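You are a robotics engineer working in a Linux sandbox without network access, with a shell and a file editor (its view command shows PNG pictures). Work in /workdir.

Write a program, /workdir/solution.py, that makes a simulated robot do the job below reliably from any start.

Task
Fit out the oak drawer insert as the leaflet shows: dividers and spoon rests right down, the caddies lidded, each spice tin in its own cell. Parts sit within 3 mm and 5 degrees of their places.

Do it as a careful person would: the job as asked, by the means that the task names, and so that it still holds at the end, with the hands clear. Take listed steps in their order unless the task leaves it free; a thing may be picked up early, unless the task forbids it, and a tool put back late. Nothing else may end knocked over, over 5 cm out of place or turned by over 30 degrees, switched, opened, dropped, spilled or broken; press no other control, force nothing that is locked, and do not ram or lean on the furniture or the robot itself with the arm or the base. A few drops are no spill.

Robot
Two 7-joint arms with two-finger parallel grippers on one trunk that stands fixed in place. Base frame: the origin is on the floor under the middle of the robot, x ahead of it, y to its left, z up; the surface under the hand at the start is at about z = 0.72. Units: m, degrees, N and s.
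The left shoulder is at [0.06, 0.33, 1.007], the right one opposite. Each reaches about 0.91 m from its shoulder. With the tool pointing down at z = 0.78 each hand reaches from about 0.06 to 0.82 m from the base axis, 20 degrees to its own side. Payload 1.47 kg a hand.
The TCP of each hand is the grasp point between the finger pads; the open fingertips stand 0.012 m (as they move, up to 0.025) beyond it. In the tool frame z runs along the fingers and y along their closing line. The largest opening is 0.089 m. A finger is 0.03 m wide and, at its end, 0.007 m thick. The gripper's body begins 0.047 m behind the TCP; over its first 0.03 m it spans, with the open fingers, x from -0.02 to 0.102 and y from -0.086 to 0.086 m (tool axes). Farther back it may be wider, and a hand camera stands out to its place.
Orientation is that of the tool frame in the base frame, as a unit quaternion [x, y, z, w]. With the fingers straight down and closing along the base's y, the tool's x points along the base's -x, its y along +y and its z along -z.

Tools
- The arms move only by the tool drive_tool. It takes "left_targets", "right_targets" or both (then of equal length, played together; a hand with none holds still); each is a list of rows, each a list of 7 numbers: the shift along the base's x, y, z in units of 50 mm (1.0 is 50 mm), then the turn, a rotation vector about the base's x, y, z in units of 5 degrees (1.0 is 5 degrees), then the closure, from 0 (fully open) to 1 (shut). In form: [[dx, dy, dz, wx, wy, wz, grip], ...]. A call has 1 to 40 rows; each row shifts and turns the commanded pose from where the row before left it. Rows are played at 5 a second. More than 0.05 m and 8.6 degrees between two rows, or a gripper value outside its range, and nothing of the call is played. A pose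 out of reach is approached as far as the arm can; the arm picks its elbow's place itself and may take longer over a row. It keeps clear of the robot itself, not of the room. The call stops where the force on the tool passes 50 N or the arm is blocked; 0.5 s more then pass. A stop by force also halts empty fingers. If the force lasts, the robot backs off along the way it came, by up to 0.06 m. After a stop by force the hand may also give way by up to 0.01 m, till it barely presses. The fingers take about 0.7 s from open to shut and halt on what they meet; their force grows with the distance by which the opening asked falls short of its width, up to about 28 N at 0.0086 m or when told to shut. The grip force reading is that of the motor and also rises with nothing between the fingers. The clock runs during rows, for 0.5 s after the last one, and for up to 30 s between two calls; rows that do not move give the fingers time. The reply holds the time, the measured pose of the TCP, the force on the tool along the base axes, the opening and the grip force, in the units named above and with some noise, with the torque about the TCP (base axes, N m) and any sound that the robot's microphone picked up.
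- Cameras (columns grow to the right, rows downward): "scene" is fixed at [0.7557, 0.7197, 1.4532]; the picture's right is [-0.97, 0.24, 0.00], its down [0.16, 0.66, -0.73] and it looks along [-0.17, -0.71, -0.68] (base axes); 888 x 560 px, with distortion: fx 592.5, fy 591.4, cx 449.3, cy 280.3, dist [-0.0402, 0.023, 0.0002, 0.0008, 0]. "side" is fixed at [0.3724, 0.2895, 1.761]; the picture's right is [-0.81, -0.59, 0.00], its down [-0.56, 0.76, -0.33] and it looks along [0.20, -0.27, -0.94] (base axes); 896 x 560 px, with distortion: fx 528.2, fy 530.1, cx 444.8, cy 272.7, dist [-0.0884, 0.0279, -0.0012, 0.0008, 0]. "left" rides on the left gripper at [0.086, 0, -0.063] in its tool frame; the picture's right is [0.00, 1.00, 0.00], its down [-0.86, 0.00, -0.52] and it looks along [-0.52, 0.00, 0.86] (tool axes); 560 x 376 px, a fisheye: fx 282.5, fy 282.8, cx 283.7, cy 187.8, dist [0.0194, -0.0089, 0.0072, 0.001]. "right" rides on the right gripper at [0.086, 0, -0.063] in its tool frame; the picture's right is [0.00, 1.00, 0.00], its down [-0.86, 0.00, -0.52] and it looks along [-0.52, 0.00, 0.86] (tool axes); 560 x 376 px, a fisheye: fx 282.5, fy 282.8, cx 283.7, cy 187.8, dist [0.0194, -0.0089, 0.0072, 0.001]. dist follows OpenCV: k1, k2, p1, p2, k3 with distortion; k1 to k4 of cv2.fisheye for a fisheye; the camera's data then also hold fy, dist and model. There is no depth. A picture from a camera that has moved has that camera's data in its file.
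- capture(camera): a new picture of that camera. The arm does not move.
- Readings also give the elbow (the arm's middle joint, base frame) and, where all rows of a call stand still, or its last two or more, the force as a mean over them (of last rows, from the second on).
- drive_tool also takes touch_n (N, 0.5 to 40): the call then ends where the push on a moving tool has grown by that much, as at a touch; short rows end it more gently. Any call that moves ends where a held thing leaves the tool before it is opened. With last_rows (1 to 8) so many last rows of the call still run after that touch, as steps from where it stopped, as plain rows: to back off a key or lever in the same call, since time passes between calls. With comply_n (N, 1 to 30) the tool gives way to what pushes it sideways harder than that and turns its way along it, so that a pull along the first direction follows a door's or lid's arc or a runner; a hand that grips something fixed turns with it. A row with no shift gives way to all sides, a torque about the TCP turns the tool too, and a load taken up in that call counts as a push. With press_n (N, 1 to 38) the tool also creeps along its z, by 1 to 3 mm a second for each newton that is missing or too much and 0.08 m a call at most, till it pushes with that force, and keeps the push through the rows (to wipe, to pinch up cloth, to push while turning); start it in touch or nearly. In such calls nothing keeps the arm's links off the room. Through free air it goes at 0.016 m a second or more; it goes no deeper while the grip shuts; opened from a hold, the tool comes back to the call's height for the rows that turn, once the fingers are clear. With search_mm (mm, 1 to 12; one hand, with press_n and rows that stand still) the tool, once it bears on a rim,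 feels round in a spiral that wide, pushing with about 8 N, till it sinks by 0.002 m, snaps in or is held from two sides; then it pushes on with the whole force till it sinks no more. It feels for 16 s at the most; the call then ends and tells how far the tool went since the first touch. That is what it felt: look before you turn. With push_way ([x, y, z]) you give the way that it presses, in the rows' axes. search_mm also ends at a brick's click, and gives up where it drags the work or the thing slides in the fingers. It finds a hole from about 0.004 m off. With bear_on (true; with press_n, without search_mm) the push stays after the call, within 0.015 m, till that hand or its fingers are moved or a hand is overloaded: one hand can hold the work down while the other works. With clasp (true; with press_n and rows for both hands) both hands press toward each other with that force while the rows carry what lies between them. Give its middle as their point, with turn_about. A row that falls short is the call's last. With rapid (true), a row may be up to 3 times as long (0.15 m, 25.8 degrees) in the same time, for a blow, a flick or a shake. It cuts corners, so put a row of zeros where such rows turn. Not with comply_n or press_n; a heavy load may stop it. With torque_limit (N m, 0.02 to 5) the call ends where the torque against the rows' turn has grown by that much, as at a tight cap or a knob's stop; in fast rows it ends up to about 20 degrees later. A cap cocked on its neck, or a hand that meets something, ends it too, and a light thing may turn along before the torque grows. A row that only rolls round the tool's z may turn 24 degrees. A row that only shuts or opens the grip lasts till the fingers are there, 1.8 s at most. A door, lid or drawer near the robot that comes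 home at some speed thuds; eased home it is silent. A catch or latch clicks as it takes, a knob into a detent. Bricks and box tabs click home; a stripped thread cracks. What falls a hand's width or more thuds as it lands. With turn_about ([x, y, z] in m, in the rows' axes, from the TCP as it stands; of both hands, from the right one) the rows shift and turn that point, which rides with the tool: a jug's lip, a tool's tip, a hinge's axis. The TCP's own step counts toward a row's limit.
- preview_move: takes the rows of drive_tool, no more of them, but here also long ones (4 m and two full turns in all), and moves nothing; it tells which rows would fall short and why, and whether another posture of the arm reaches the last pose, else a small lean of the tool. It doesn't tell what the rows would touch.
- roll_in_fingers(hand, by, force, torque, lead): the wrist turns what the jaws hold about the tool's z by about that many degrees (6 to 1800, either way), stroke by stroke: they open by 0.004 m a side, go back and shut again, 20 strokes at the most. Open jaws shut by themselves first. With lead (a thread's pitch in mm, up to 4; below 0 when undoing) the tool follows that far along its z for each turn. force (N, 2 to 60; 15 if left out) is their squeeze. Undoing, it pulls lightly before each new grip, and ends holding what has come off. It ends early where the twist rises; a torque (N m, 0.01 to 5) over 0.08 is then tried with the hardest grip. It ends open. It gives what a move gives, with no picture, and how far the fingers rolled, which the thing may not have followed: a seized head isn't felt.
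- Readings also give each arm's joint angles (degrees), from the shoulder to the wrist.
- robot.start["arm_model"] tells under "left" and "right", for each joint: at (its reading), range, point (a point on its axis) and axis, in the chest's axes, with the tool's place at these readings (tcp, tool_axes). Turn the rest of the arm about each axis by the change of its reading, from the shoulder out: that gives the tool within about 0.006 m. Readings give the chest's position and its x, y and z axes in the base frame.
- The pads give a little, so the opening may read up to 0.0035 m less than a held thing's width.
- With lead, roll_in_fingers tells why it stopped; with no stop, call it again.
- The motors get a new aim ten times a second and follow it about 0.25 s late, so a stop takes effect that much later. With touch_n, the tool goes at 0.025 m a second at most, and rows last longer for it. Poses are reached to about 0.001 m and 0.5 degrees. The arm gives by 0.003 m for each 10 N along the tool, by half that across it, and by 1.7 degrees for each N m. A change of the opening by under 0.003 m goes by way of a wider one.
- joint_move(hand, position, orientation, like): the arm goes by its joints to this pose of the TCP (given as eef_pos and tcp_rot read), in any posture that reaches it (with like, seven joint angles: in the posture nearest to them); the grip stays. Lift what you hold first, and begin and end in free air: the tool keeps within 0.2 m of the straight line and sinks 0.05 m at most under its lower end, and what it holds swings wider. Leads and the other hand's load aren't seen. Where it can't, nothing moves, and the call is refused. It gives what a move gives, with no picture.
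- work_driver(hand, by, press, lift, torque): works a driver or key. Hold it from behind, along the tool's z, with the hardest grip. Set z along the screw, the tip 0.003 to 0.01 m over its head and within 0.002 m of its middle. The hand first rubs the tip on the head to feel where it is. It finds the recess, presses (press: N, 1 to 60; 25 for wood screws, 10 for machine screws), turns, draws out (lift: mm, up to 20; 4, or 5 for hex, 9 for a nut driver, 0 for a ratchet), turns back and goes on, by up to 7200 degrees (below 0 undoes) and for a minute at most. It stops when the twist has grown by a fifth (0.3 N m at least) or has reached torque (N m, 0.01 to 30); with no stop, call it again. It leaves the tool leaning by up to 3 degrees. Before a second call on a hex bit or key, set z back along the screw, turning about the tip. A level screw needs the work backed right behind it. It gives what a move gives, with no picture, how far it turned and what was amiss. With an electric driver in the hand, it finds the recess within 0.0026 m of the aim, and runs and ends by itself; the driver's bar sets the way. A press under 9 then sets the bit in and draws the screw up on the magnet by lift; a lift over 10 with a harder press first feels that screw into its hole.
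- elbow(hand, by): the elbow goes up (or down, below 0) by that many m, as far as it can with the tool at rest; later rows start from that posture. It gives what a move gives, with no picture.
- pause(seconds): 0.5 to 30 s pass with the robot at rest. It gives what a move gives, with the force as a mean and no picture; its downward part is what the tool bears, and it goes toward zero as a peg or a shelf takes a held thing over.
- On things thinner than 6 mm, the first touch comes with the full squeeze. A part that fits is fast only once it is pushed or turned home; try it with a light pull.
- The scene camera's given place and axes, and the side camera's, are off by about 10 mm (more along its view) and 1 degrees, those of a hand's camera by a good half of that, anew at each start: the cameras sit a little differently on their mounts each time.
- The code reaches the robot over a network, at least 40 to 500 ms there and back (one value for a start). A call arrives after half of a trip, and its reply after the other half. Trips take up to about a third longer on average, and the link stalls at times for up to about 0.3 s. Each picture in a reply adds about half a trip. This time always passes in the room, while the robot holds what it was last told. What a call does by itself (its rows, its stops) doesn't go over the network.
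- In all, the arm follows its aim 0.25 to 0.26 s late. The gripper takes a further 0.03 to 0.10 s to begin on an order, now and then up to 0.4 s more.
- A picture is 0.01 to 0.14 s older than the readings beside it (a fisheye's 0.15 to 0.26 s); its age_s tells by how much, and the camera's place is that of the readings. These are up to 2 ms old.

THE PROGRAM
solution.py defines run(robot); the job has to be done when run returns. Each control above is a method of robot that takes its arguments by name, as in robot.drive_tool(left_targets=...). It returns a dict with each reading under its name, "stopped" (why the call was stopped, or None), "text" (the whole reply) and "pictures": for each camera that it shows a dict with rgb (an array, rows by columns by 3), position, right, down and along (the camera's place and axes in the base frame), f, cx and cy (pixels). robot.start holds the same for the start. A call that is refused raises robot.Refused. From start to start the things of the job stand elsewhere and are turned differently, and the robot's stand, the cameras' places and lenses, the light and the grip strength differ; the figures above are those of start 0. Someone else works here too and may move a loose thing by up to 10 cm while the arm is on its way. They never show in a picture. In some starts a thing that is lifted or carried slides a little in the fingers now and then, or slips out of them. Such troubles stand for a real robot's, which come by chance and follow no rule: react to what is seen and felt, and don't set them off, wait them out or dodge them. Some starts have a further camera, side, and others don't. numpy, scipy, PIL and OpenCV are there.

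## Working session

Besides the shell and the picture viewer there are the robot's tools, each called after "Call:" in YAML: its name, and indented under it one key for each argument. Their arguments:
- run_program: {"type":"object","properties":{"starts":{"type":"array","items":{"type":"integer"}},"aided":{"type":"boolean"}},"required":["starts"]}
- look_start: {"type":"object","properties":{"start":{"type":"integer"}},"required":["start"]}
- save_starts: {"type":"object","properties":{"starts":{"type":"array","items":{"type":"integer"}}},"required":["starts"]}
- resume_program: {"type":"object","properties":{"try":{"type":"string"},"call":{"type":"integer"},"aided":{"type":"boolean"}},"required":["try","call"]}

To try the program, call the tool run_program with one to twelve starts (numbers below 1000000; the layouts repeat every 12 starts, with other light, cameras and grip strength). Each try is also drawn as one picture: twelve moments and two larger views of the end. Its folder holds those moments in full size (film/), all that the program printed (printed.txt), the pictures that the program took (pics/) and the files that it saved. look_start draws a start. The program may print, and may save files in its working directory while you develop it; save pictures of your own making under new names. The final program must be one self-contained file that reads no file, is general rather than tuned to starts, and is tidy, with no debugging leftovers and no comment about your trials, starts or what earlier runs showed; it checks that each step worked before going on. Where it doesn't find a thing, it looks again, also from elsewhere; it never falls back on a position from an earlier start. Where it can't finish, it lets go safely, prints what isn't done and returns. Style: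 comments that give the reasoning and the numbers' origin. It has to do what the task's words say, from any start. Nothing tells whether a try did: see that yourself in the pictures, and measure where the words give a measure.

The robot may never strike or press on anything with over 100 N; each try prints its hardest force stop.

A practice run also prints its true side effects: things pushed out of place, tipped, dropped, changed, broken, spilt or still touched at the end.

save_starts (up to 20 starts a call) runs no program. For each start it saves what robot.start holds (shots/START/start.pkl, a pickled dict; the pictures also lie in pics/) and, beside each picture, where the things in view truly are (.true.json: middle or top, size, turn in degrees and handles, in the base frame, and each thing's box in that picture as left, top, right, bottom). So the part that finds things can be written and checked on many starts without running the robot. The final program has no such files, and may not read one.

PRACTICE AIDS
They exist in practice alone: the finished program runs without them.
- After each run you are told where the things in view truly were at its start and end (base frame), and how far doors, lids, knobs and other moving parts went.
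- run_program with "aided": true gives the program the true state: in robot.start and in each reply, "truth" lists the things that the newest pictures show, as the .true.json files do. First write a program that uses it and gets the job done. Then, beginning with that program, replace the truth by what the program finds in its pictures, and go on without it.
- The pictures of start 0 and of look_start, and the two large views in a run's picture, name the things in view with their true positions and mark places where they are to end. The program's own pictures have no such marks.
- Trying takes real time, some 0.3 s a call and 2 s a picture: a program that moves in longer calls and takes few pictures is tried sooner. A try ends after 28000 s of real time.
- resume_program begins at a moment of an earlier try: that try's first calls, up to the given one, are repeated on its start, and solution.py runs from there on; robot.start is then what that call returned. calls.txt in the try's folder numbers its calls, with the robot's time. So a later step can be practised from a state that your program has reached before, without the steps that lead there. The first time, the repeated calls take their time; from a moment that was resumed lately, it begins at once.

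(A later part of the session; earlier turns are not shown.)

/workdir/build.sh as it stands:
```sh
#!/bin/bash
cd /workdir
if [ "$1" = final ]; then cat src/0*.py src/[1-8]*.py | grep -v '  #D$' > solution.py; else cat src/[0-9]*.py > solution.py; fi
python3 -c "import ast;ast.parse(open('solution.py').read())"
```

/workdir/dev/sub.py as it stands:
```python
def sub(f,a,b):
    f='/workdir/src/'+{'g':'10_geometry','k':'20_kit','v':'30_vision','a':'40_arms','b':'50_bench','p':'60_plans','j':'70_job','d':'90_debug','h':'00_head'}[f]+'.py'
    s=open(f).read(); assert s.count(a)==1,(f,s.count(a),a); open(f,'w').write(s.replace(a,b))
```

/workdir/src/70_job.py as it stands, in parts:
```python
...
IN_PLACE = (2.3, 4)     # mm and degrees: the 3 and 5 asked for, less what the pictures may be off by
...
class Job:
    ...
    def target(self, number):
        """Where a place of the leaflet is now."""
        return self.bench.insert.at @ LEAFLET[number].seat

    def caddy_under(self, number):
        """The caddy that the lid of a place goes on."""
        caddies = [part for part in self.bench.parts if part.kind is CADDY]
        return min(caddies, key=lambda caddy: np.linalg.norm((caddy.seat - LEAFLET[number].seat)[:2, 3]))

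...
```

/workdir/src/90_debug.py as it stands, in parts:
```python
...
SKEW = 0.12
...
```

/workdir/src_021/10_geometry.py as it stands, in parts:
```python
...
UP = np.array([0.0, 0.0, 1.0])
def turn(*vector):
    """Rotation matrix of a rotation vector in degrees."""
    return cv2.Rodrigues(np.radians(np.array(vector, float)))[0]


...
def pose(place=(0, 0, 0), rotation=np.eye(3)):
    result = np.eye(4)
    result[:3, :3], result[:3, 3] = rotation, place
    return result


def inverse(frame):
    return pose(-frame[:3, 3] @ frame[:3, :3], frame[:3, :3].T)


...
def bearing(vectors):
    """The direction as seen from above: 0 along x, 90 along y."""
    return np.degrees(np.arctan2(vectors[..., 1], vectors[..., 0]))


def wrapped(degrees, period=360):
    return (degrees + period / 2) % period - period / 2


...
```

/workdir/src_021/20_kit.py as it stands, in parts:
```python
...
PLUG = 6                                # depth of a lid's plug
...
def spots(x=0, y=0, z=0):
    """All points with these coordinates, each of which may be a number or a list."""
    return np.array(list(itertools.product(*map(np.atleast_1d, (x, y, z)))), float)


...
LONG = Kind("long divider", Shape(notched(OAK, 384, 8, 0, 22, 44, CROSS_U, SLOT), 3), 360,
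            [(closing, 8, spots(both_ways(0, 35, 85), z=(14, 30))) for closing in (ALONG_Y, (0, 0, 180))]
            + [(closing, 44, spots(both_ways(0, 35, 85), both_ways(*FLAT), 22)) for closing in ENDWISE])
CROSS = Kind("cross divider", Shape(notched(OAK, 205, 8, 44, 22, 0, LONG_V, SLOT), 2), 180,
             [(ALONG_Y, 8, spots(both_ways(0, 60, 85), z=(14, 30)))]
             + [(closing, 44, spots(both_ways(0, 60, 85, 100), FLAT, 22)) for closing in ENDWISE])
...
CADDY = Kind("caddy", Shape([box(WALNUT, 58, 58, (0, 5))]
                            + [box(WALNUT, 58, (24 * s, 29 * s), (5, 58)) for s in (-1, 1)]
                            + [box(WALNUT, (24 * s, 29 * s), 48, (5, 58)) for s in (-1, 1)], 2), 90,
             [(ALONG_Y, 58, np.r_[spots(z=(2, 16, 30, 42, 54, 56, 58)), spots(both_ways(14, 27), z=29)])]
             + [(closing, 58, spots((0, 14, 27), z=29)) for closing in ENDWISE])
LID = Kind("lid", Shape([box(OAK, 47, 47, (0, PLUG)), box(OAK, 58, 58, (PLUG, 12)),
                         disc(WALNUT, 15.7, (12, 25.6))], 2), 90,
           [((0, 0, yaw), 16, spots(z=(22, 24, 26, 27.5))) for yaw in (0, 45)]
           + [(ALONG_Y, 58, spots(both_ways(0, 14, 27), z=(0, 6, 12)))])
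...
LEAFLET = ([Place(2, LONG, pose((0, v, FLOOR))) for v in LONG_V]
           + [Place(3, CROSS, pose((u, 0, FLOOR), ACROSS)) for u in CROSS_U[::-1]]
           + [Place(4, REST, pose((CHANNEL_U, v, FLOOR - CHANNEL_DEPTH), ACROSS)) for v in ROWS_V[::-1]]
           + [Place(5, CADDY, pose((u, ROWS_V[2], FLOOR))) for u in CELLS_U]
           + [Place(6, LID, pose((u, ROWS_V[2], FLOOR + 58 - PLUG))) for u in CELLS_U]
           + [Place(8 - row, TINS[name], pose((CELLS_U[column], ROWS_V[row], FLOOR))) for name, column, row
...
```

```bash
cd /workdir; awk '$1>795 && $1<1035' runs/022_start105/log.txt | grep -v "  >\|candidate" | grep -v "truth \(long\|cross\|spoon\|oak\|.* tin\)" | sed 's/cpu[0-9]* //; s/array//' | cut -c1-170 | head -120
```

```text
 800.6 c461   truth caddy lid (0.613, -0.115, 0.818) -93.0 1
 800.6 c461 confirm insert 0.72 [-0.6, -0.36, 0.02, 0.0, 0.0, 0.03]
 800.6 c461 hand fit 0.69 2.1 [-1.6 -0.   1.   0.  -0.4  0. ]
 802.6 c462 settle [0.12, 0.52, -0.72, -0.2, 0.09, -0.09]
 803.5 c463 settle [0.02, 0.72, 0.68, -0.2, 0.09, -0.09]
 804.4 c464 settle [-0.3, 0.55, 0.09, 0.18, -0.14, 0.43]
 805.4 c465 settle [0.5, -0.63, -0.91, 0.15, -0.14, -0.15]
 806.2 c466 settle [-0.1, 0.67, 0.29, 0.15, -0.14, -0.15]
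 807.1 c467 settle [-0.54, 0.39, -0.85, -0.03, 0.44, 0.4]
 808.0 c468 settle [-0.41, -0.21, -0.11, 0.03, -0.14, -0.17]
 810.7 c469 lowered -0.32 [0.07, 0.81, -0.38, -0.02, -0.09, 0.06] [([0. , 0. , 1.1])]
 810.7 c469 SKEW lid [ 2.  -2.2  0. ]
 810.7 c469 settle [1.84, -1.81, 0.0, 0.02, 0.09, -0.14]
 811.6 c470 settle [1.02, -0.32, -0.19, -0.03, -0.03, 0.2]
 812.5 c471 settle [0.92, -0.3, -0.19, -0.14, -0.02, 0.19]
 813.4 c472 settle [-0.18, -0.08, -0.49, -0.19, -0.02, -0.28]
 813.4 c472 centred [0.18, 0.08, 0.49, 0.19, 0.02, 0.28] [([-1.3,  1.3, -0.8])]
 819.5 c477   truth walnut caddy (0.614, -0.117, 0.761) -93.0 0
 819.5 c477   truth caddy lid (0.615, -0.118, 0.797) -93.0 0
 819.5 c477 measure lid 0.59 [2.2, -2.77, 0.0, 0.0, -0.0, -0.04]
 819.5 c477 accept lid [3.53 0.04] [ 2.6  2.4 -0. ]
 819.5 c477 MISHAP the lid isn't seen in its place
 819.5 c477 search lid [ 614. -119.  796.]
 848.0 c496 confirm insert 0.86 [0.53, 0.25, -0.08, -0.0, -0.01, -0.01]
 848.0 c496 fallen lid 0.75 614.6 -118.4 783.8 yaw 86.4 tilt 0.4
 848.0 c496 ==== step 9 lid
 848.0 c496 accept lid [3.4  0.37] [2.6 2.1 0.2]
 848.0 c496 plan lid 10.5 16 {'right': (([41., -5.,  6.]), array([ 2., -2., 41.]))}
 864.5 c503 confirm lid 0.72 [-0.55, -0.38, -0.29, 0.0, -0.0, 0.08]
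 875.0 c512   truth caddy lid (0.613, -0.115, 0.818) -94.0 1
 875.0 c512 confirm insert 0.8 [-0.24, -0.37, -0.21, 0.0, -0.0, -0.01]
 875.0 c512 hand fit 0.79 1.9 [-0.9 -0.   1.4  0.  -0.5 -0. ]
 877.2 c513 settle [-0.33, 0.22, 0.58, -0.04, 0.03, 0.02]
 878.9 c514 lowered 5.83 [-0.28, 0.22, 5.72, 0.11, 0.11, -0.03] [([-1.5, -0.4, -0.3])]
 880.5 c515 lowered 5.63 [-0.38, 0.22, 5.52, 0.11, 0.11, -0.03] [([-1.7,  0.6,  1. ])]
 882.7 c518   truth walnut caddy (0.614, -0.117, 0.761) -94.0 0
 882.7 c518   truth caddy lid (0.617, -0.119, 0.821) -94.0 0
 882.7 c518 confirm insert 0.8 [-0.12, -0.09, -0.07, 0.0, 0.0, 0.02]
 882.7 c518 hand fit 0.79 1.2 [-0.7 -0.   1.   0.  -0.  -0.1]
 884.9 c519 settle [-0.61, 0.27, 1.12, -0.03, -0.01, 0.06]
 885.8 c520 settle [-0.61, 0.37, -0.08, -0.03, -0.01, 0.06]
 886.7 c521 settle [0.89, -0.43, -0.18, -0.03, -0.01, 0.06]
 887.5 c522 settle [0.39, -0.63, 0.02, -0.06, -0.04, -0.45]
 888.4 c523 settle [0.21, -0.45, -0.17, -0.07, 0.1, 0.06]
 890.4 c524 lowered 4.98 [-0.92, 0.9, 4.88, 0.15, 0.06, 0.08] [([0.5, 0.1, 0.9])]
 891.8 c525 lowered 4.98 [-0.82, 1.0, 4.88, 0.15, 0.06, 0.08] [([-0.6, -1. ,  0.5])]
 894.0 c528   truth caddy lid (0.617, -0.118, 0.822) -94.0 0
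 894.0 c528 confirm insert 0.81 [-0.07, -0.01, 0.06, 0.0, 0.0, 0.01]
 894.0 c528 hand fit 0.78 0.2 [-0.1 -0.  -0.   0.  -0.1  0.1]
 896.3 c529 settle [0.43, 0.41, 0.14, -0.02, 0.02, 0.14]
 898.4 c530 lowered 4.59 [-0.63, -0.81, 4.56, 0.02, -0.02, -0.14] [([-1. , -0.8,  0.3])]
 899.9 c531 lowered 4.09 [-0.93, 0.49, 4.06, 0.02, -0.02, -0.14] [([-0.7, -0.2,  0.1])]
 902.0 c534   truth caddy lid (0.616, -0.117, 0.822) -93.0 0
 902.0 c534 confirm insert 0.82 [0.02, 0.25, -0.04, 0.0, 0.0, -0.01]
 902.0 c534 hand fit 0.79 0.5 [ 0.3  0.  -0.1  0.   0.4  0.1]
 904.4 c535 settle [-0.24, 0.49, 0.26, -0.31, 0.07, 0.22]
 906.4 c536 lowered 5.13 [-0.36, -0.39, 4.94, 0.31, -0.07, -0.22] [([-1.1, -0.2, -0.6])]
 907.8 c537 lowered 5.33 [-0.16, -0.79, 5.14, 0.31, -0.07, -0.22] [([-0.8, -0.1,  0.2])]
 909.1 c538 MISHAP the lid doesn't go down
 917.8 c541 settle [-0.16, -1.89, -2.04, -0.11, 0.2, -0.13]
 927.8 c545 search insert [549. -22. 747.]
 932.9 c549   truth caddy lid (0.336, 0.002, 0.733) -93.0 0
 957.1 c564 proposals insert 231
 957.1 c564 find insert 0.72 549.2 -22.2 719.7 yaw -93.5 tilt 0.0
 957.1 c564 search lid [335.   1. 733.]
 990.8 c584 confirm insert 0.8 [-0.01, 0.17, 0.24, 0.0, -0.0, -0.03]
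 990.8 c584 fallen lid 0.73 336.5 1.7 720.3 yaw 86.7 tilt 0.1
 990.8 c584 ==== step 9 lid
 990.8 c584 accept lid [306.6    0.23] [-100.1 -282.7  -63.6]
 990.8 c584 plan lid 10.5 16 {'right': (([42., -5.,  6.]), array([ 2., -2., 43.]))}
1001.2 c589 confirm lid 0.74 [-0.41, -0.62, -0.28, 0.0, -0.0, -0.02]
1016.5 c597   truth caddy lid (0.612, -0.115, 0.818) -94.0 0
1016.5 c597 confirm insert 0.78 [-0.01, -0.29, -0.38, 0.0, -0.0, -0.0]
1016.5 c597 hand fit 0.77 1.5 [-1.4 -0.   0.3  0.   0.1 -0.2]
1018.6 c598 settle [-0.99, 0.16, -0.44, -0.32, -0.09, -0.2]
1019.5 c599 settle [-0.79, -0.16, -0.14, 0.07, 0.18, -0.23]
1020.5 c600 settle [0.21, 0.04, -0.24, 0.07, 0.18, -0.23]
1022.4 c601 lowered 4.27 [-0.52, 0.17, 4.05, 0.07, 0.37, -0.02] [([-0.1,  0.6, -1.3])]
1024.6 c602 lowered -0.45 [-0.37, 0.41, -0.56, 0.12, -0.11, -0.25] [([-0.3,  0.3,  1.3])]
1024.6 c602 settle [-1.82, 2.15, 0.0, -0.12, 0.11, 0.39]
1025.5 c603 settle [-1.8, 0.62, 0.2, -0.16, 0.22, 0.38]
1026.4 c604 settle [0.82, 0.38, 0.09, 0.05, -0.09, -0.12]
1027.4 c605 settle [0.2, 0.11, 0.09, 0.09, -0.19, -0.12]
1027.4 c605 centred [-0.2, -0.11, -0.09, -0.09, 0.19, 0.12] [([-0.2,  0.5,  0.7])]
1033.1 c610   truth caddy lid (0.613, -0.116, 0.797) -93.0 0
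1033.1 c610 measure lid 0.68 [0.03, -0.96, -0.0, 0.0, -0.0, 0.37]
1033.1 c610 accept lid [0.96 0.37] [ 1.   0.1 -0. ]
1033.1 c610 ==== step 10 lid
1033.1 c610 accept lid [261.11   6.39] [174.3 183.8 -63.4]
1033.1 c610 plan lid 11.0 16 {'right': (([  3.,   1., -15.]), array([-4.,  0., 42.]))}
```

```bash
cd /workdir/dev; cat > e31.py <<'E'
from sub import sub
sub('j','''    def caddy_under(self, number):
        """The caddy that the lid of a place goes on."""
        caddies = [part for part in self.bench.parts if part.kind is CADDY]
        return min(caddies, key=lambda caddy: np.linalg.norm((caddy.seat - LEAFLET[number].seat)[:2, 3]))

''','')
sub('j','''        if LEAFLET[number].kind is not LID:
            return self.target(number)
        caddy, height = self.caddy_under(number).seat, LEAFLET[number].seat[2, 3]
        return self.bench.insert.at @ pose((*caddy[:2, 3], height), turn(0, 0, wrapped(bearing(caddy[:3, 0]), 90)))
''','''        seat = LEAFLET[number].seat
        if LEAFLET[number].kind is LID:
            caddies = [part.seat for part in self.bench.parts if part.kind is CADDY]
            caddy = min(caddies, key=lambda other: np.linalg.norm((other - seat)[:2, 3]))
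            seat = pose((*caddy[:2, 3], seat[2, 3]), turn(0, 0, wrapped(bearing(caddy[:3, 0]), 90)))
        return self.bench.insert.at @ seat
''')
sub('j','''        seat = inverse(self.bench.insert.at) @ part.at
        if np.less(mismatch, IN_PLACE).all():
            part.place, part.seat = number, seat
        # A lid on the rim would be 6 mm too high or 7 degrees askew; one that is in tells where its caddy is.
        if part.kind is LID and np.less(mismatch, 4.5).all():
            self.caddy_under(number).seat = seat @ pose((PLUG - 58) * UP)
''','''        if np.less(mismatch, IN_PLACE).all():
            part.place, part.seat = number, inverse(self.bench.insert.at) @ part.at
''')
sub('j','''        # A divider has under 2 mm of play along its length: if it catches, it is tried farther along.
        shifts = (0, 0, -1.2, 1.2, -2.4, 2.4, -3.6, 3.6) if part.kind in (LONG, CROSS) else (0, 0, 0, 0)
        for attempt, along in enumerate(shifts):
''','''        # A part goes in from under 2 mm off. If it catches twice it is tried to each side, and
        # a divider, which the pads set well across, farther along its length.
        shifts = (spots((-1.2, 1.2, -2.4, 2.4, -3.6, 3.6)) if part.kind in (LONG, CROSS)
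                  else spots((-1.3, 1.3), (-1.3, 1.3)))
        for attempt, shift in enumerate(np.r_[np.zeros((2, 3)), shifts]):
''')
sub('j','''place @ pose((along, 0, 0))''','''place @ pose(shift)''')
sub('d','''rng.uniform() < SKEW:''','''rng.uniform() < (0.6 if self.part.kind is LID else SKEW):''')
sub('d','''SKEW = 0.12''','''SKEW = 0.04''')
sub('d','''DROPS = []''','''DROPS = [((4,5,6),.25),((7,8),.15),((9,10),.15),((11,12,13,14),.3)]''')
E
python3 e31.py; cd ..; ./build.sh; awk 'length>120' src/[0-8]*.py | grep -v '#D$'; sed -n '/def lower/,/def measure/p' src/70_job.py
```

```text
    def lower(self, place, depth):
        """Put the load down into a place that is depth deep; returns whether it is well in.
        A push of 5 N is felt for sure, and doesn't yet turn a part in a shallow grip."""
        load, part = self.load, self.load.part
        if load.move(raised(place, depth + 3), 3, touch_n=5):
            return False
        # The tightest places leave 0.5 mm a side; 0.25 degrees is 0.45 mm at a cross divider's end.
        load.settle(raised(place, depth + 3), (0.5, 0.5, 1.5, 0.6, 0.6, 0.25 if part.kind in (LONG, CROSS) else 0.6))
        # Friction in a groove may pass for the floor: it is pushed harder for as long as that takes it deeper.
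        short = depth
        for force in (5, 7, 10, 10):
            before = short
            load.move(raised(place, -4), 1.5, touch_n=force)
            short = (part.corners - apply(place, part.shape.corners))[:, 2].max()
            log("lowered", round(short, 2), delta(part.at, place), [h.force for h in load.holds])  #D
            if short < 1.5 or (force > 5 and before - short < 1):
                break
        return short < max(2.5, 0.25 * depth)

    def fit_part(self, part, number):
        """Take a part to a place; returns False if no grip suits both ends."""
        bench, arms = self.bench, self.arms
        plan = self.pick(part, lambda: self.planner.into(part, self.target(number)))
        if plan is None:
            return False
        turned = inverse(self.target(number)) @ plan.place          # by one of its symmetries
        depth = PLUG if part.kind is LID else RIM - LEAFLET[number].seat[2, 3]
        self.transport(raised(plan.place, depth + 15))
        # A part goes in from under 2 mm off. If it catches twice it is tried to each side, and
        # a divider, which the pads set well across, farther along its length.
        shifts = (spots((-1.2, 1.2, -2.4, 2.4, -3.6, 3.6)) if part.kind in (LONG, CROSS)
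                  else spots((-1.3, 1.3), (-1.3, 1.3)))
        for attempt, shift in enumerate(np.r_[np.zeros((2, 3)), shifts]):
            self.look_in_hand(attempt > 0)
            place = self.way_in(number) @ turned
            if self.lower(place @ pose(shift), depth):
                break
            self.load.carry(raised(place, depth + 18), 8)
        else:
            self.doubted.append(bench.insert)
            raise Mishap(f"the {part.name} doesn't go down")
        place, hands = self.target(number) @ turned, list(self.load.holds)
        # The way down wanders by up to 1.6 mm, and little guides a tin (3.5 mm of play) or a caddy:
        # they are slid to the middle of their cells. A lid takes its caddy along.
        if part.kind in (CADDY, LID, *TINS.values()):
            self.load.settle(raised(place, (part.at - place)[2, 3]), (0.4, 0.4, 1.5, 0.8, 0.8, 1))
        self.let_go()
        bench.put(part, place)
        views = [arms.look(hand) for hand in hands]
        if not (self.measure(part, views) and self.accept(part, number)):
            raise Mishap(f"the {part.name} isn't seen in its place")
        return True

    def measure(self, part, views):
```

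```bash
cd /workdir/dev; python3 - <<'E'
from sub import sub
sub('j','''        # A part goes in from under 2 mm off. If it catches twice it is tried to each side, and
        # a divider, which the pads set well across, farther along its length.
''','''        # A part catches on the rim from about 2 mm off. After two such tries it is tried to each side;
        # a divider, which the pads set exactly across, only along its length.
''')
E
cd ..; ./build.sh
```

```text
(no output)
```

Call:
run_program:
  starts: [115,116,117,118,119,120,121,122,123,124,125,126]
  aided: true

```text
start 115: the program ran to its end; ended at 1402 s after 750 calls; force stops 0; side effects: none; picture: runs/023_start115/film.png
truly, at the start (base frame, m): oak drawer insert middle [0.581, 0.005, 0.748], turned -98.0 degrees; long divider middle [0.75, -0.01, 0.747], turned -90.0 degrees; cross divider middle [0.615, 0.29, 0.747], turned 0.0 degrees; long divider middle [0.792, -0.01, 0.747], turned -90.0 degrees; cross divider middle [0.615, 0.246, 0.747], turned 0.0 degrees; spoon rest middle [0.434, 0.364, 0.745], turned -28.0 degrees; spoon rest middle [0.558, 0.356, 0.745], turned 37.0 degrees; spoon rest middle [0.806, 0.361, 0.745], turned 1.0 degrees; pepper tin middle [0.426, -0.352, 0.751], turned -67.0 degrees; paprika tin middle [0.619, -0.284, 0.751], turned -89.0 degrees; thyme tin middle [0.509, -0.395, 0.751], turned -98.0 degrees; curry tin middle [0.478, -0.26, 0.751], turned -100.0 degrees; walnut caddy middle [0.696, -0.282, 0.749], turned -95.0 degrees; caddy lid middle [0.777, -0.256, 0.733], turned -96.0 degrees; walnut caddy middle [0.674, -0.416, 0.749], turned -92.0 degrees; caddy lid middle [0.758, -0.412, 0.733], turned -82.0 degrees
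truly, at the end (base frame, m): oak drawer insert middle [0.581, 0.005, 0.748], turned -98.0 degrees; long divider middle [0.547, 0.01, 0.754], turned -98.0 degrees; cross divider middle [0.574, -0.049, 0.754], turned -8.0 degrees; long divider middle [0.615, 0.0, 0.754], turned -98.0 degrees; cross divider middle [0.564, -0.118, 0.754], turned -8.0 degrees; spoon rest middle [0.663, 0.089, 0.751], turned -8.0 degrees; spoon rest middle [0.594, 0.098, 0.751], turned -8.0 degrees; spoon rest middle [0.527, 0.108, 0.751], turned -8.0 degrees; pepper tin middle [0.57, -0.083, 0.763], turned -61.0 degrees; paprika tin middle [0.558, -0.152, 0.763], turned -95.0 degrees; thyme tin middle [0.501, -0.074, 0.763], turned -96.0 degrees; curry tin middle [0.491, -0.141, 0.763], turned -98.0 degrees; walnut caddy middle [0.637, -0.092, 0.761], turned -98.0 degrees; caddy lid middle [0.638, -0.093, 0.797], turned -98.0 degrees; walnut caddy middle [0.628, -0.161, 0.761], turned -98.0 degrees; caddy lid middle [0.628, -0.161, 0.797], turned -98.0 degrees
Mishap: the lid isn't seen in its place
Mishap: dropped on purpose
All parts are in their places.

start 116: the program ran to its end; ended at 1420 s after 727 calls; force stops 0; side effects: none; picture: runs/023_start116/film.png
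truly, at the start (base frame, m): oak drawer insert middle [0.6, -0.01, 0.748], turned -95.0 degrees; long divider middle [0.75, -0.01, 0.747], turned -90.0 degrees; cross divider middle [0.615, 0.29, 0.747], turned 0.0 degrees; long divider middle [0.792, -0.01, 0.747], turned -90.0 degrees; cross divider middle [0.615, 0.246, 0.747], turned 0.0 degrees; spoon rest middle [0.546, 0.353, 0.745], turned 28.0 degrees; spoon rest middle [0.628, 0.368, 0.745], turned -1.0 degrees; spoon rest middle [0.625, 0.426, 0.745], turned -32.0 degrees; pepper tin middle [0.424, -0.337, 0.751], turned -71.0 degrees; paprika tin middle [0.606, -0.265, 0.751], turned -84.0 degrees; thyme tin middle [0.516, -0.371, 0.751], turned -64.0 degrees; curry tin middle [0.513, -0.285, 0.751], turned -87.0 degrees; walnut caddy middle [0.685, -0.265, 0.749], turned -87.0 degrees; caddy lid middle [0.783, -0.275, 0.733], turned -83.0 degrees; walnut caddy middle [0.61, -0.405, 0.749], turned -62.0 degrees; caddy lid middle [0.762, -0.414, 0.733], turned -91.0 degrees
truly, at the end (base frame, m): oak drawer insert middle [0.6, -0.01, 0.748], turned -95.0 degrees; long divider middle [0.565, -0.007, 0.754], turned -95.0 degrees; cross divider middle [0.595, -0.064, 0.754], turned -5.0 degrees; long divider middle [0.634, -0.013, 0.754], turned -95.0 degrees; cross divider middle [0.589, -0.133, 0.754], turned -5.0 degrees; spoon rest middle [0.678, 0.078, 0.751], turned -5.0 degrees; spoon rest middle [0.609, 0.084, 0.751], turned -5.0 degrees; spoon rest middle [0.539, 0.091, 0.751], turned -5.0 degrees; pepper tin middle [0.592, -0.099, 0.763], turned -67.0 degrees; paprika tin middle [0.586, -0.166, 0.763], turned -77.0 degrees; thyme tin middle [0.523, -0.092, 0.763], turned -66.0 degrees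; curry tin middle [0.516, -0.161, 0.763], turned -92.0 degrees; walnut caddy middle [0.661, -0.104, 0.761], turned -95.0 degrees; caddy lid middle [0.661, -0.104, 0.797], turned -95.0 degrees; walnut caddy middle [0.654, -0.173, 0.761], turned -5.0 degrees; caddy lid middle [0.655, -0.173, 0.797], turned -95.0 degrees
Mishap: the lid isn't seen in its place
All parts are in their places.

start 117: the program ran to its end; ended at 1880 s after 889 calls; force stops 0; side effects: none; picture: runs/023_start117/film.png
truly, at the start (base frame, m): oak drawer insert middle [0.549, -0.022, 0.748], turned -94.0 degrees; long divider middle [0.75, -0.01, 0.747], turned -90.0 degrees; cross divider middle [0.615, 0.29, 0.747], turned 0.0 degrees; long divider middle [0.792, -0.01, 0.747], turned -90.0 degrees; cross divider middle [0.615, 0.246, 0.747], turned 0.0 degrees; spoon rest middle [0.424, 0.354, 0.745], turned 37.0 degrees; spoon rest middle [0.573, 0.392, 0.745], turned 9.0 degrees; spoon rest middle [0.726, 0.394, 0.745], turned -18.0 degrees; pepper tin middle [0.508, -0.41, 0.751], turned -79.0 degrees; paprika tin middle [0.596, -0.281, 0.751], turned -99.0 degrees; thyme tin middle [0.606, -0.406, 0.751], turned -89.0 degrees; curry tin middle [0.425, -0.282, 0.751], turned -111.0 degrees; walnut caddy middle [0.705, -0.288, 0.749], turned -82.0 degrees; caddy lid middle [0.791, -0.286, 0.733], turned -95.0 degrees; walnut caddy middle [0.687, -0.397, 0.749], turned -79.0 degrees; caddy lid middle [0.781, -0.37, 0.733], turned -87.0 degrees
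truly, at the end (base frame, m): oak drawer insert middle [0.549, -0.022, 0.748], turned -94.0 degrees; long divider middle [0.515, -0.02, 0.754], turned -94.0 degrees; cross divider middle [0.545, -0.077, 0.754], turned -4.0 degrees; long divider middle [0.583, -0.024, 0.754], turned -94.0 degrees; cross divider middle [0.541, -0.146, 0.754], turned -4.0 degrees; spoon rest middle [0.624, 0.069, 0.751], turned -3.0 degrees; spoon rest middle [0.556, 0.072, 0.751], turned -4.0 degrees; spoon rest middle [0.485, 0.077, 0.751], turned -4.0 degrees; pepper tin middle [0.543, -0.111, 0.763], turned -85.0 degrees; paprika tin middle [0.54, -0.18, 0.763], turned -105.0 degrees; thyme tin middle [0.473, -0.107, 0.763], turned -94.0 degrees; curry tin middle [0.47, -0.176, 0.763], turned -126.0 degrees; walnut caddy middle [0.612, -0.116, 0.761], turned -93.0 degrees; caddy lid middle [0.613, -0.115, 0.797], turned -93.0 degrees; walnut caddy middle [0.608, -0.184, 0.761], turned -3.0 degrees; caddy lid middle [0.608, -0.185, 0.797], turned -93.0 degrees
Mishap: the spoon rest has left the fingers
Mishap: dropped on purpose
Mishap: the fingers didn't get the lid
Mishap: the lid isn't seen in its place
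Mishap: the lid has left the fingers
Mishap: the curry tin has left the fingers
All parts are in their places.

start 118: the program ran to its end; ended at 1246 s after 759 calls; force stops 0; side effects: none; picture: runs/023_start118/film.png
truly, at the start (base frame, m): oak drawer insert middle [0.546, -0.017, 0.748], turned -94.0 degrees; long divider middle [0.75, -0.01, 0.747], turned -90.0 degrees; cross divider middle [0.615, 0.29, 0.747], turned 0.0 degrees; long divider middle [0.792, -0.01, 0.747], turned -90.0 degrees; cross divider middle [0.615, 0.246, 0.747], turned 0.0 degrees; spoon rest middle [0.451, 0.379, 0.745], turned -38.0 degrees; spoon rest middle [0.575, 0.404, 0.745], turned -2.0 degrees; spoon rest middle [0.791, 0.232, 0.745], turned 36.0 degrees; pepper tin middle [0.492, -0.374, 0.751], turned -93.0 degrees; paprika tin middle [0.616, -0.284, 0.751], turned -88.0 degrees; thyme tin middle [0.602, -0.379, 0.751], turned -120.0 degrees; curry tin middle [0.446, -0.271, 0.751], turned -88.0 degrees; walnut caddy middle [0.702, -0.292, 0.749], turned -94.0 degrees; caddy lid middle [0.781, -0.287, 0.733], turned -88.0 degrees; walnut caddy middle [0.695, -0.373, 0.749], turned -90.0 degrees; caddy lid middle [0.781, -0.393, 0.733], turned -105.0 degrees
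truly, at the end (base frame, m): oak drawer insert middle [0.546, -0.017, 0.748], turned -94.0 degrees; long divider middle [0.512, -0.015, 0.754], turned -94.0 degrees; cross divider middle [0.543, -0.072, 0.754], turned -4.0 degrees; long divider middle [0.581, -0.02, 0.754], turned -94.0 degrees; cross divider middle [0.538, -0.141, 0.754], turned -4.0 degrees; spoon rest middle [0.621, 0.072, 0.751], turned -4.0 degrees; spoon rest middle [0.552, 0.077, 0.751], turned -4.0 degrees; spoon rest middle [0.484, 0.082, 0.751], turned -4.0 degrees; pepper tin middle [0.54, -0.106, 0.763], turned -99.0 degrees; paprika tin middle [0.536, -0.174, 0.763], turned -89.0 degrees; thyme tin middle [0.472, -0.101, 0.763], turned -113.0 degrees; curry tin middle [0.467, -0.17, 0.763], turned -80.0 degrees; walnut caddy middle [0.61, -0.11, 0.761], turned -93.0 degrees; caddy lid middle [0.611, -0.109, 0.797], turned -93.0 degrees; walnut caddy middle [0.604, -0.18, 0.761], turned -94.0 degrees; caddy lid middle [0.604, -0.18, 0.797], turned -94.0 degrees
Mishap: the spoon rest has left the fingers
Mishap: the lid isn't seen in its place
Mishap: the lid isn't seen in its place
All parts are in their places.

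start 119: the program ran to its end; ended at 1209 s after 753 calls; force stops 0; side effects: none; picture: runs/023_start119/film.png
truly, at the start (base frame, m): oak drawer insert middle [0.571, -0.001, 0.748], turned -81.0 degrees; long divider middle [0.75, -0.01, 0.747], turned -90.0 degrees; cross divider middle [0.615, 0.29, 0.747], turned 0.0 degrees; long divider middle [0.792, -0.01, 0.747], turned -90.0 degrees; cross divider middle [0.615, 0.246, 0.747], turned 0.0 degrees; spoon rest middle [0.454, 0.272, 0.745], turned 33.0 degrees; spoon rest middle [0.625, 0.372, 0.745], turned 17.0 degrees; spoon rest middle [0.757, 0.39, 0.745], turned -22.0 degrees; pepper tin middle [0.402, -0.307, 0.751], turned -93.0 degrees; paprika tin middle [0.611, -0.292, 0.751], turned -102.0 degrees; thyme tin middle [0.524, -0.373, 0.751], turned -117.0 degrees; curry tin middle [0.5, -0.28, 0.751], turned -77.0 degrees; walnut caddy middle [0.696, -0.294, 0.749], turned -90.0 degrees; caddy lid middle [0.787, -0.28, 0.733], turned -87.0 degrees; walnut caddy middle [0.635, -0.401, 0.749], turned -88.0 degrees; caddy lid middle [0.75, -0.399, 0.733], turned -91.0 degrees
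truly, at the end (base frame, m): oak drawer insert middle [0.571, -0.001, 0.748], turned -81.0 degrees; long divider middle [0.538, -0.006, 0.754], turned -81.0 degrees; cross divider middle [0.58, -0.055, 0.754], turned 9.0 degrees; long divider middle [0.606, 0.005, 0.754], turned -81.0 degrees; cross divider middle [0.591, -0.123, 0.754], turned 9.0 degrees; spoon rest middle [0.624, 0.104, 0.751], turned 9.0 degrees; spoon rest middle [0.556, 0.092, 0.751], turned 9.0 degrees; spoon rest middle [0.489, 0.081, 0.751], turned 9.0 degrees; pepper tin middle [0.587, -0.089, 0.763], turned -92.0 degrees; paprika tin middle [0.596, -0.157, 0.763], turned -108.0 degrees; thyme tin middle [0.517, -0.1, 0.763], turned -111.0 degrees; curry tin middle [0.528, -0.168, 0.763], turned -70.0 degrees; walnut caddy middle [0.655, -0.078, 0.761], turned -80.0 degrees; caddy lid middle [0.654, -0.079, 0.797], turned -80.0 degrees; walnut caddy middle [0.666, -0.147, 0.761], turned -81.0 degrees; caddy lid middle [0.666, -0.146, 0.797], turned -81.0 degrees
Mishap: the caddy isn't seen in its place
Mishap: the lid isn't seen in its place
All parts are in their places.

start 120: the program ran to its end; ended at 1216 s after 653 calls; force stops 0; side effects: none; picture: runs/023_start120/film.png
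truly, at the start (base frame, m): oak drawer insert middle [0.571, -0.001, 0.748], turned -104.0 degrees; long divider middle [0.75, -0.01, 0.747], turned -90.0 degrees; cross divider middle [0.615, 0.29, 0.747], turned 0.0 degrees; long divider middle [0.792, -0.01, 0.747], turned -90.0 degrees; cross divider middle [0.615, 0.246, 0.747], turned 0.0 degrees; spoon rest middle [0.5, 0.394, 0.745], turned 17.0 degrees; spoon rest middle [0.578, 0.396, 0.745], turned -3.0 degrees; spoon rest middle [0.81, 0.336, 0.745], turned 7.0 degrees; pepper tin middle [0.427, -0.318, 0.751], turned -61.0 degrees; paprika tin middle [0.607, -0.272, 0.751], turned -94.0 degrees; thyme tin middle [0.54, -0.347, 0.751], turned -89.0 degrees; curry tin middle [0.52, -0.273, 0.751], turned -92.0 degrees; walnut caddy middle [0.694, -0.278, 0.749], turned -85.0 degrees; caddy lid middle [0.773, -0.291, 0.733], turned -92.0 degrees; walnut caddy middle [0.633, -0.378, 0.749], turned -102.0 degrees; caddy lid middle [0.738, -0.397, 0.733], turned -102.0 degrees
truly, at the end (base frame, m): oak drawer insert middle [0.571, -0.001, 0.748], turned -104.0 degrees; long divider middle [0.538, 0.007, 0.754], turned -104.0 degrees; cross divider middle [0.558, -0.055, 0.754], turned -14.0 degrees; long divider middle [0.605, -0.01, 0.754], turned -104.0 degrees; cross divider middle [0.541, -0.122, 0.754], turned -14.0 degrees; spoon rest middle [0.661, 0.073, 0.751], turned -14.0 degrees; spoon rest middle [0.594, 0.09, 0.751], turned -14.0 degrees; spoon rest middle [0.528, 0.107, 0.751], turned -14.0 degrees; pepper tin middle [0.55, -0.089, 0.763], turned -65.0 degrees; paprika tin middle [0.533, -0.156, 0.763], turned -95.0 degrees; thyme tin middle [0.482, -0.071, 0.763], turned -82.0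 degrees; curry tin middle [0.466, -0.14, 0.763], turned -98.0 degrees; walnut caddy middle [0.617, -0.106, 0.761], turned -104.0 degrees; caddy lid middle [0.617, -0.107, 0.797], turned -104.0 degrees; walnut caddy middle [0.599, -0.173, 0.761], turned -104.0 degrees; caddy lid middle [0.6, -0.173, 0.797], turned -104.0 degrees
All parts are in their places.

start 121: the program ran to its end; ended at 1086 s after 663 calls; force stops 0; side effects: none; picture: runs/023_start121/film.png
truly, at the start (base frame, m): oak drawer insert middle [0.565, 0.016, 0.748], turned -97.0 degrees; long divider middle [0.75, -0.01, 0.747], turned -90.0 degrees; cross divider middle [0.615, 0.29, 0.747], turned 0.0 degrees; long divider middle [0.792, -0.01, 0.747], turned -90.0 degrees; cross divider middle [0.615, 0.246, 0.747], turned 0.0 degrees; spoon rest middle [0.54, 0.407, 0.745], turned 39.0 degrees; spoon rest middle [0.501, 0.335, 0.745], turned -16.0 degrees; spoon rest middle [0.677, 0.386, 0.745], turned 36.0 degrees; pepper tin middle [0.432, -0.271, 0.751], turned -56.0 degrees; paprika tin middle [0.609, -0.254, 0.751], turned -102.0 degrees; thyme tin middle [0.469, -0.382, 0.751], turned -92.0 degrees; curry tin middle [0.518, -0.293, 0.751], turned -95.0 degrees; walnut caddy middle [0.688, -0.25, 0.749], turned -88.0 degrees; caddy lid middle [0.794, -0.286, 0.733], turned -93.0 degrees; walnut caddy middle [0.697, -0.35, 0.749], turned -101.0 degrees; caddy lid middle [0.728, -0.439, 0.733], turned -101.0 degrees
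truly, at the end (base frame, m): oak drawer insert middle [0.565, 0.016, 0.748], turned -97.0 degrees; long divider middle [0.53, 0.02, 0.754], turned -97.0 degrees; cross divider middle [0.559, -0.038, 0.754], turned -6.0 degrees; long divider middle [0.599, 0.012, 0.754], turned -96.0 degrees; cross divider middle [0.551, -0.107, 0.754], turned -7.0 degrees; spoon rest middle [0.576, 0.11, 0.751], turned -7.0 degrees; spoon rest middle [0.645, 0.102, 0.751], turned -6.0 degrees; spoon rest middle [0.506, 0.118, 0.751], turned -7.0 degrees; pepper tin middle [0.555, -0.073, 0.763], turned -62.0 degrees; paprika tin middle [0.547, -0.141, 0.763], turned -105.0 degrees; thyme tin middle [0.485, -0.064, 0.763], turned -85.0 degrees; curry tin middle [0.478, -0.133, 0.763], turned -92.0 degrees; walnut caddy middle [0.623, -0.08, 0.761], turned -97.0 degrees; caddy lid middle [0.623, -0.08, 0.797], turned -97.0 degrees; walnut caddy middle [0.615, -0.148, 0.761], turned -97.0 degrees; caddy lid middle [0.615, -0.149, 0.797], turned -97.0 degrees
All parts are in their places.

start 122: the program ran to its end; ended at 1349 s after 818 calls; force stops 0; side effects: sill mug was pushed out of place; picture: runs/023_start122/film.png
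truly, at the start (base frame, m): oak drawer insert middle [0.551, 0.01, 0.748], turned -100.0 degrees; long divider middle [0.75, -0.01, 0.747], turned -90.0 degrees; cross divider middle [0.615, 0.29, 0.747], turned 0.0 degrees; long divider middle [0.792, -0.01, 0.747], turned -90.0 degrees; cross divider middle [0.615, 0.246, 0.747], turned 0.0 degrees; spoon rest middle [0.457, 0.275, 0.745], turned -10.0 degrees; spoon rest middle [0.527, 0.333, 0.745], turned 19.0 degrees; spoon rest middle [0.609, 0.372, 0.745], turned -23.0 degrees; pepper tin middle [0.418, -0.333, 0.751], turned -53.0 degrees; paprika tin middle [0.613, -0.262, 0.751], turned -96.0 degrees; thyme tin middle [0.579, -0.389, 0.751], turned -116.0 degrees; curry tin middle [0.534, -0.269, 0.751], turned -97.0 degrees; walnut caddy middle [0.689, -0.278, 0.749], turned -91.0 degrees; caddy lid middle [0.781, -0.264, 0.733], turned -95.0 degrees; walnut caddy middle [0.674, -0.359, 0.749], turned -106.0 degrees; caddy lid middle [0.686, -0.457, 0.733], turned -122.0 degrees
truly, at the end (base frame, m): oak drawer insert middle [0.551, 0.01, 0.748], turned -100.0 degrees; long divider middle [0.517, 0.015, 0.754], turned -100.0 degrees; cross divider middle [0.542, -0.045, 0.754], turned -10.0 degrees; long divider middle [0.585, 0.004, 0.754], turned -100.0 degrees; cross divider middle [0.53, -0.113, 0.754], turned -10.0 degrees; spoon rest middle [0.635, 0.091, 0.751], turned -9.0 degrees; spoon rest middle [0.567, 0.102, 0.751], turned -10.0 degrees; spoon rest middle [0.499, 0.114, 0.751], turned -10.0 degrees; pepper tin middle [0.538, -0.079, 0.763], turned -56.0 degrees; paprika tin middle [0.525, -0.147, 0.763], turned -103.0 degrees; thyme tin middle [0.469, -0.067, 0.763], turned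 -80.0 degrees; curry tin middle [0.456, -0.136, 0.763], turned -95.0 degrees; walnut caddy middle [0.605, -0.09, 0.761], turned -100.0 degrees; caddy lid middle [0.606, -0.09, 0.797], turned -100.0 degrees; walnut caddy middle [0.592, -0.158, 0.761], turned -100.0 degrees; caddy lid middle [0.593, -0.158, 0.797], turned -100.0 degrees
Mishap: the lid has left the fingers
Mishap: dropped on purpose
Mishap: the fingers met something by the thyme tin
All parts are in their places.

start 123: the program ran to its end; ended at 1363 s after 802 calls; force stops 0; side effects: none; picture: runs/023_start123/film.png
truly, at the start (base frame, m): oak drawer insert middle [0.577, -0.003, 0.748], turned -85.0 degrees; long divider middle [0.75, -0.01, 0.747], turned -90.0 degrees; cross divider middle [0.615, 0.29, 0.747], turned 0.0 degrees; long divider middle [0.792, -0.01, 0.747], turned -90.0 degrees; cross divider middle [0.615, 0.246, 0.747], turned 0.0 degrees; spoon rest middle [0.506, 0.365, 0.745], turned -27.0 degrees; spoon rest middle [0.605, 0.367, 0.745], turned -24.0 degrees; spoon rest middle [0.768, 0.377, 0.745], turned -11.0 degrees; pepper tin middle [0.429, -0.313, 0.751], turned -128.0 degrees; paprika tin middle [0.608, -0.29, 0.751], turned -107.0 degrees; thyme tin middle [0.547, -0.387, 0.751], turned -54.0 degrees; curry tin middle [0.523, -0.275, 0.751], turned -90.0 degrees; walnut caddy middle [0.693, -0.291, 0.749], turned -91.0 degrees; caddy lid middle [0.776, -0.257, 0.733], turned -103.0 degrees; walnut caddy middle [0.648, -0.377, 0.749], turned -74.0 degrees; caddy lid middle [0.743, -0.401, 0.733], turned -74.0 degrees
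truly, at the end (base frame, m): oak drawer insert middle [0.577, -0.003, 0.748], turned -85.0 degrees; long divider middle [0.543, -0.006, 0.754], turned -85.0 degrees; cross divider middle [0.582, -0.058, 0.754], turned 5.0 degrees; long divider middle [0.611, -0.001, 0.754], turned -85.0 degrees; cross divider middle [0.587, -0.127, 0.754], turned 5.0 degrees; spoon rest middle [0.638, 0.096, 0.751], turned 5.0 degrees; spoon rest middle [0.57, 0.09, 0.751], turned 5.0 degrees; spoon rest middle [0.501, 0.085, 0.751], turned 5.0 degrees; pepper tin middle [0.585, -0.093, 0.763], turned -127.0 degrees; paprika tin middle [0.59, -0.162, 0.763], turned -98.0 degrees; thyme tin middle [0.515, -0.099, 0.763], turned -52.0 degrees; curry tin middle [0.521, -0.167, 0.763], turned -169.0 degrees; walnut caddy middle [0.653, -0.088, 0.761], turned -85.0 degrees; caddy lid middle [0.653, -0.088, 0.797], turned -85.0 degrees; walnut caddy middle [0.659, -0.156, 0.761], turned -86.0 degrees; caddy lid middle [0.659, -0.156, 0.797], turned -86.0 degrees
Mishap: the lid isn't seen in its place
Mishap: the lid isn't seen in its place
Mishap: the paprika tin isn't seen in its place
Mishap: the curry tin has left the fingers
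All parts are in their places.

start 124: the program ran to its end; ended at 1114 s after 701 calls; force stops 0; side effects: none; picture: runs/023_start124/film.png
truly, at the start (base frame, m): oak drawer insert middle [0.555, -0.005, 0.748], turned -104.0 degrees; long divider middle [0.75, -0.01, 0.747], turned -90.0 degrees; cross divider middle [0.615, 0.29, 0.747], turned 0.0 degrees; long divider middle [0.792, -0.01, 0.747], turned -90.0 degrees; cross divider middle [0.615, 0.246, 0.747], turned 0.0 degrees; spoon rest middle [0.5, 0.367, 0.745], turned -26.0 degrees; spoon rest middle [0.598, 0.361, 0.745], turned 18.0 degrees; spoon rest middle [0.72, 0.334, 0.745], turned -29.0 degrees; pepper tin middle [0.403, -0.326, 0.751], turned -91.0 degrees; paprika tin middle [0.594, -0.292, 0.751], turned -94.0 degrees; thyme tin middle [0.508, -0.387, 0.751], turned -83.0 degrees; curry tin middle [0.51, -0.294, 0.751], turned -83.0 degrees; walnut caddy middle [0.674, -0.293, 0.749], turned -93.0 degrees; caddy lid middle [0.773, -0.258, 0.733], turned -94.0 degrees; walnut caddy middle [0.63, -0.4, 0.749], turned -86.0 degrees; caddy lid middle [0.777, -0.36, 0.733], turned -121.0 degrees
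truly, at the end (base frame, m): oak drawer insert middle [0.555, -0.005, 0.748], turned -104.0 degrees; long divider middle [0.521, 0.003, 0.754], turned -104.0 degrees; cross divider middle [0.541, -0.059, 0.754], turned -14.0 degrees; long divider middle [0.588, -0.014, 0.754], turned -104.0 degrees; cross divider middle [0.524, -0.125, 0.754], turned -14.0 degrees; spoon rest middle [0.646, 0.069, 0.751], turned -14.0 degrees; spoon rest middle [0.579, 0.086, 0.751], turned -14.0 degrees; spoon rest middle [0.512, 0.103, 0.751], turned -14.0 degrees; pepper tin middle [0.533, -0.091, 0.763], turned -87.0 degrees; paprika tin middle [0.515, -0.158, 0.763], turned -90.0 degrees; thyme tin middle [0.466, -0.074, 0.763], turned -85.0 degrees; curry tin middle [0.448, -0.141, 0.763], turned -92.0 degrees; walnut caddy middle [0.6, -0.108, 0.761], turned -104.0 degrees; caddy lid middle [0.599, -0.109, 0.797], turned -104.0 degrees; walnut caddy middle [0.583, -0.176, 0.761], turned -104.0 degrees; caddy lid middle [0.582, -0.176, 0.797], turned -104.0 degrees
Mishap: the caddy isn't where it was
Mishap: the caddy has left the fingers
All parts are in their places.

start 125: the program ran to its end; ended at 1240 s after 766 calls; force stops 0; side effects: none; picture: runs/023_start125/film.png
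truly, at the start (base frame, m): oak drawer insert middle [0.548, 0.003, 0.748], turned -97.0 degrees; long divider middle [0.75, -0.01, 0.747], turned -90.0 degrees; cross divider middle [0.615, 0.29, 0.747], turned 0.0 degrees; long divider middle [0.792, -0.01, 0.747], turned -90.0 degrees; cross divider middle [0.615, 0.246, 0.747], turned 0.0 degrees; spoon rest middle [0.506, 0.391, 0.745], turned -11.0 degrees; spoon rest middle [0.634, 0.396, 0.745], turned -12.0 degrees; spoon rest middle [0.771, 0.315, 0.745], turned 21.0 degrees; pepper tin middle [0.387, -0.356, 0.751], turned -83.0 degrees; paprika tin middle [0.603, -0.264, 0.751], turned -81.0 degrees; thyme tin middle [0.542, -0.398, 0.751], turned -61.0 degrees; curry tin middle [0.476, -0.269, 0.751], turned -93.0 degrees; walnut caddy middle [0.692, -0.282, 0.749], turned -109.0 degrees; caddy lid middle [0.776, -0.268, 0.733], turned -85.0 degrees; walnut caddy middle [0.668, -0.411, 0.749], turned -61.0 degrees; caddy lid middle [0.761, -0.392, 0.733], turned -81.0 degrees
truly, at the end (base frame, m): oak drawer insert middle [0.548, 0.003, 0.748], turned -97.0 degrees; long divider middle [0.514, 0.007, 0.754], turned -97.0 degrees; cross divider middle [0.541, -0.052, 0.754], turned -7.0 degrees; long divider middle [0.582, -0.002, 0.754], turned -97.0 degrees; cross divider middle [0.532, -0.12, 0.754], turned -8.0 degrees; spoon rest middle [0.63, 0.087, 0.751], turned -8.0 degrees; spoon rest middle [0.561, 0.096, 0.751], turned -7.0 degrees; spoon rest middle [0.493, 0.105, 0.751], turned -7.0 degrees; pepper tin middle [0.537, -0.086, 0.763], turned -83.0 degrees; paprika tin middle [0.528, -0.155, 0.763], turned -85.0 degrees; thyme tin middle [0.468, -0.077, 0.763], turned -56.0 degrees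; curry tin middle [0.459, -0.145, 0.763], turned -86.0 degrees; walnut caddy middle [0.606, -0.094, 0.761], turned -97.0 degrees; caddy lid middle [0.606, -0.095, 0.797], turned -97.0 degrees; walnut caddy middle [0.596, -0.164, 0.761], turned -8.0 degrees; caddy lid middle [0.597, -0.164, 0.797], turned -98.0 degrees
Mishap: dropped on purpose
Mishap: the lid isn't seen in its place
Mishap: the curry tin isn't seen in its place
All parts are in their places.

start 126: the program ran to its end; ended at 1299 s after 777 calls; force stops 0; side effects: none; picture: runs/023_start126/film.png
truly, at the start (base frame, m): oak drawer insert middle [0.591, 0.012, 0.748], turned -83.0 degrees; long divider middle [0.75, -0.01, 0.747], turned -90.0 degrees; cross divider middle [0.615, 0.29, 0.747], turned 0.0 degrees; long divider middle [0.792, -0.01, 0.747], turned -90.0 degrees; cross divider middle [0.615, 0.246, 0.747], turned 0.0 degrees; spoon rest middle [0.483, 0.337, 0.745], turned -31.0 degrees; spoon rest middle [0.56, 0.33, 0.745], turned 3.0 degrees; spoon rest middle [0.693, 0.416, 0.745], turned 14.0 degrees; pepper tin middle [0.432, -0.251, 0.751], turned -83.0 degrees; paprika tin middle [0.596, -0.277, 0.751], turned -90.0 degrees; thyme tin middle [0.594, -0.376, 0.751], turned -123.0 degrees; curry tin middle [0.522, -0.279, 0.751], turned -85.0 degrees; walnut caddy middle [0.696, -0.263, 0.749], turned -93.0 degrees; caddy lid middle [0.79, -0.261, 0.733], turned -82.0 degrees; walnut caddy middle [0.688, -0.357, 0.749], turned -92.0 degrees; caddy lid middle [0.777, -0.389, 0.733], turned -92.0 degrees
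truly, at the end (base frame, m): oak drawer insert middle [0.591, 0.012, 0.748], turned -83.0 degrees; long divider middle [0.557, 0.008, 0.754], turned -83.0 degrees; cross divider middle [0.598, -0.042, 0.754], turned 7.0 degrees; long divider middle [0.626, 0.016, 0.754], turned -83.0 degrees; cross divider middle [0.606, -0.111, 0.754], turned 7.0 degrees; spoon rest middle [0.649, 0.114, 0.751], turned 7.0 degrees; spoon rest middle [0.581, 0.107, 0.751], turned 7.0 degrees; spoon rest middle [0.512, 0.098, 0.751], turned 7.0 degrees; pepper tin middle [0.602, -0.076, 0.763], turned -83.0 degrees; paprika tin middle [0.611, -0.145, 0.763], turned -81.0 degrees; thyme tin middle [0.534, -0.084, 0.763], turned -128.0 degrees; curry tin middle [0.542, -0.153, 0.763], turned -88.0 degrees; walnut caddy middle [0.671, -0.068, 0.761], turned -83.0 degrees; caddy lid middle [0.67, -0.068, 0.797], turned -83.0 degrees; walnut caddy middle [0.679, -0.136, 0.761], turned -83.0 degrees; caddy lid middle [0.678, -0.136, 0.797], turned -83.0 degrees
Mishap: dropped on purpose
Mishap: dropped on purpose
Mishap: dropped on purpose
All parts are in their places.
```

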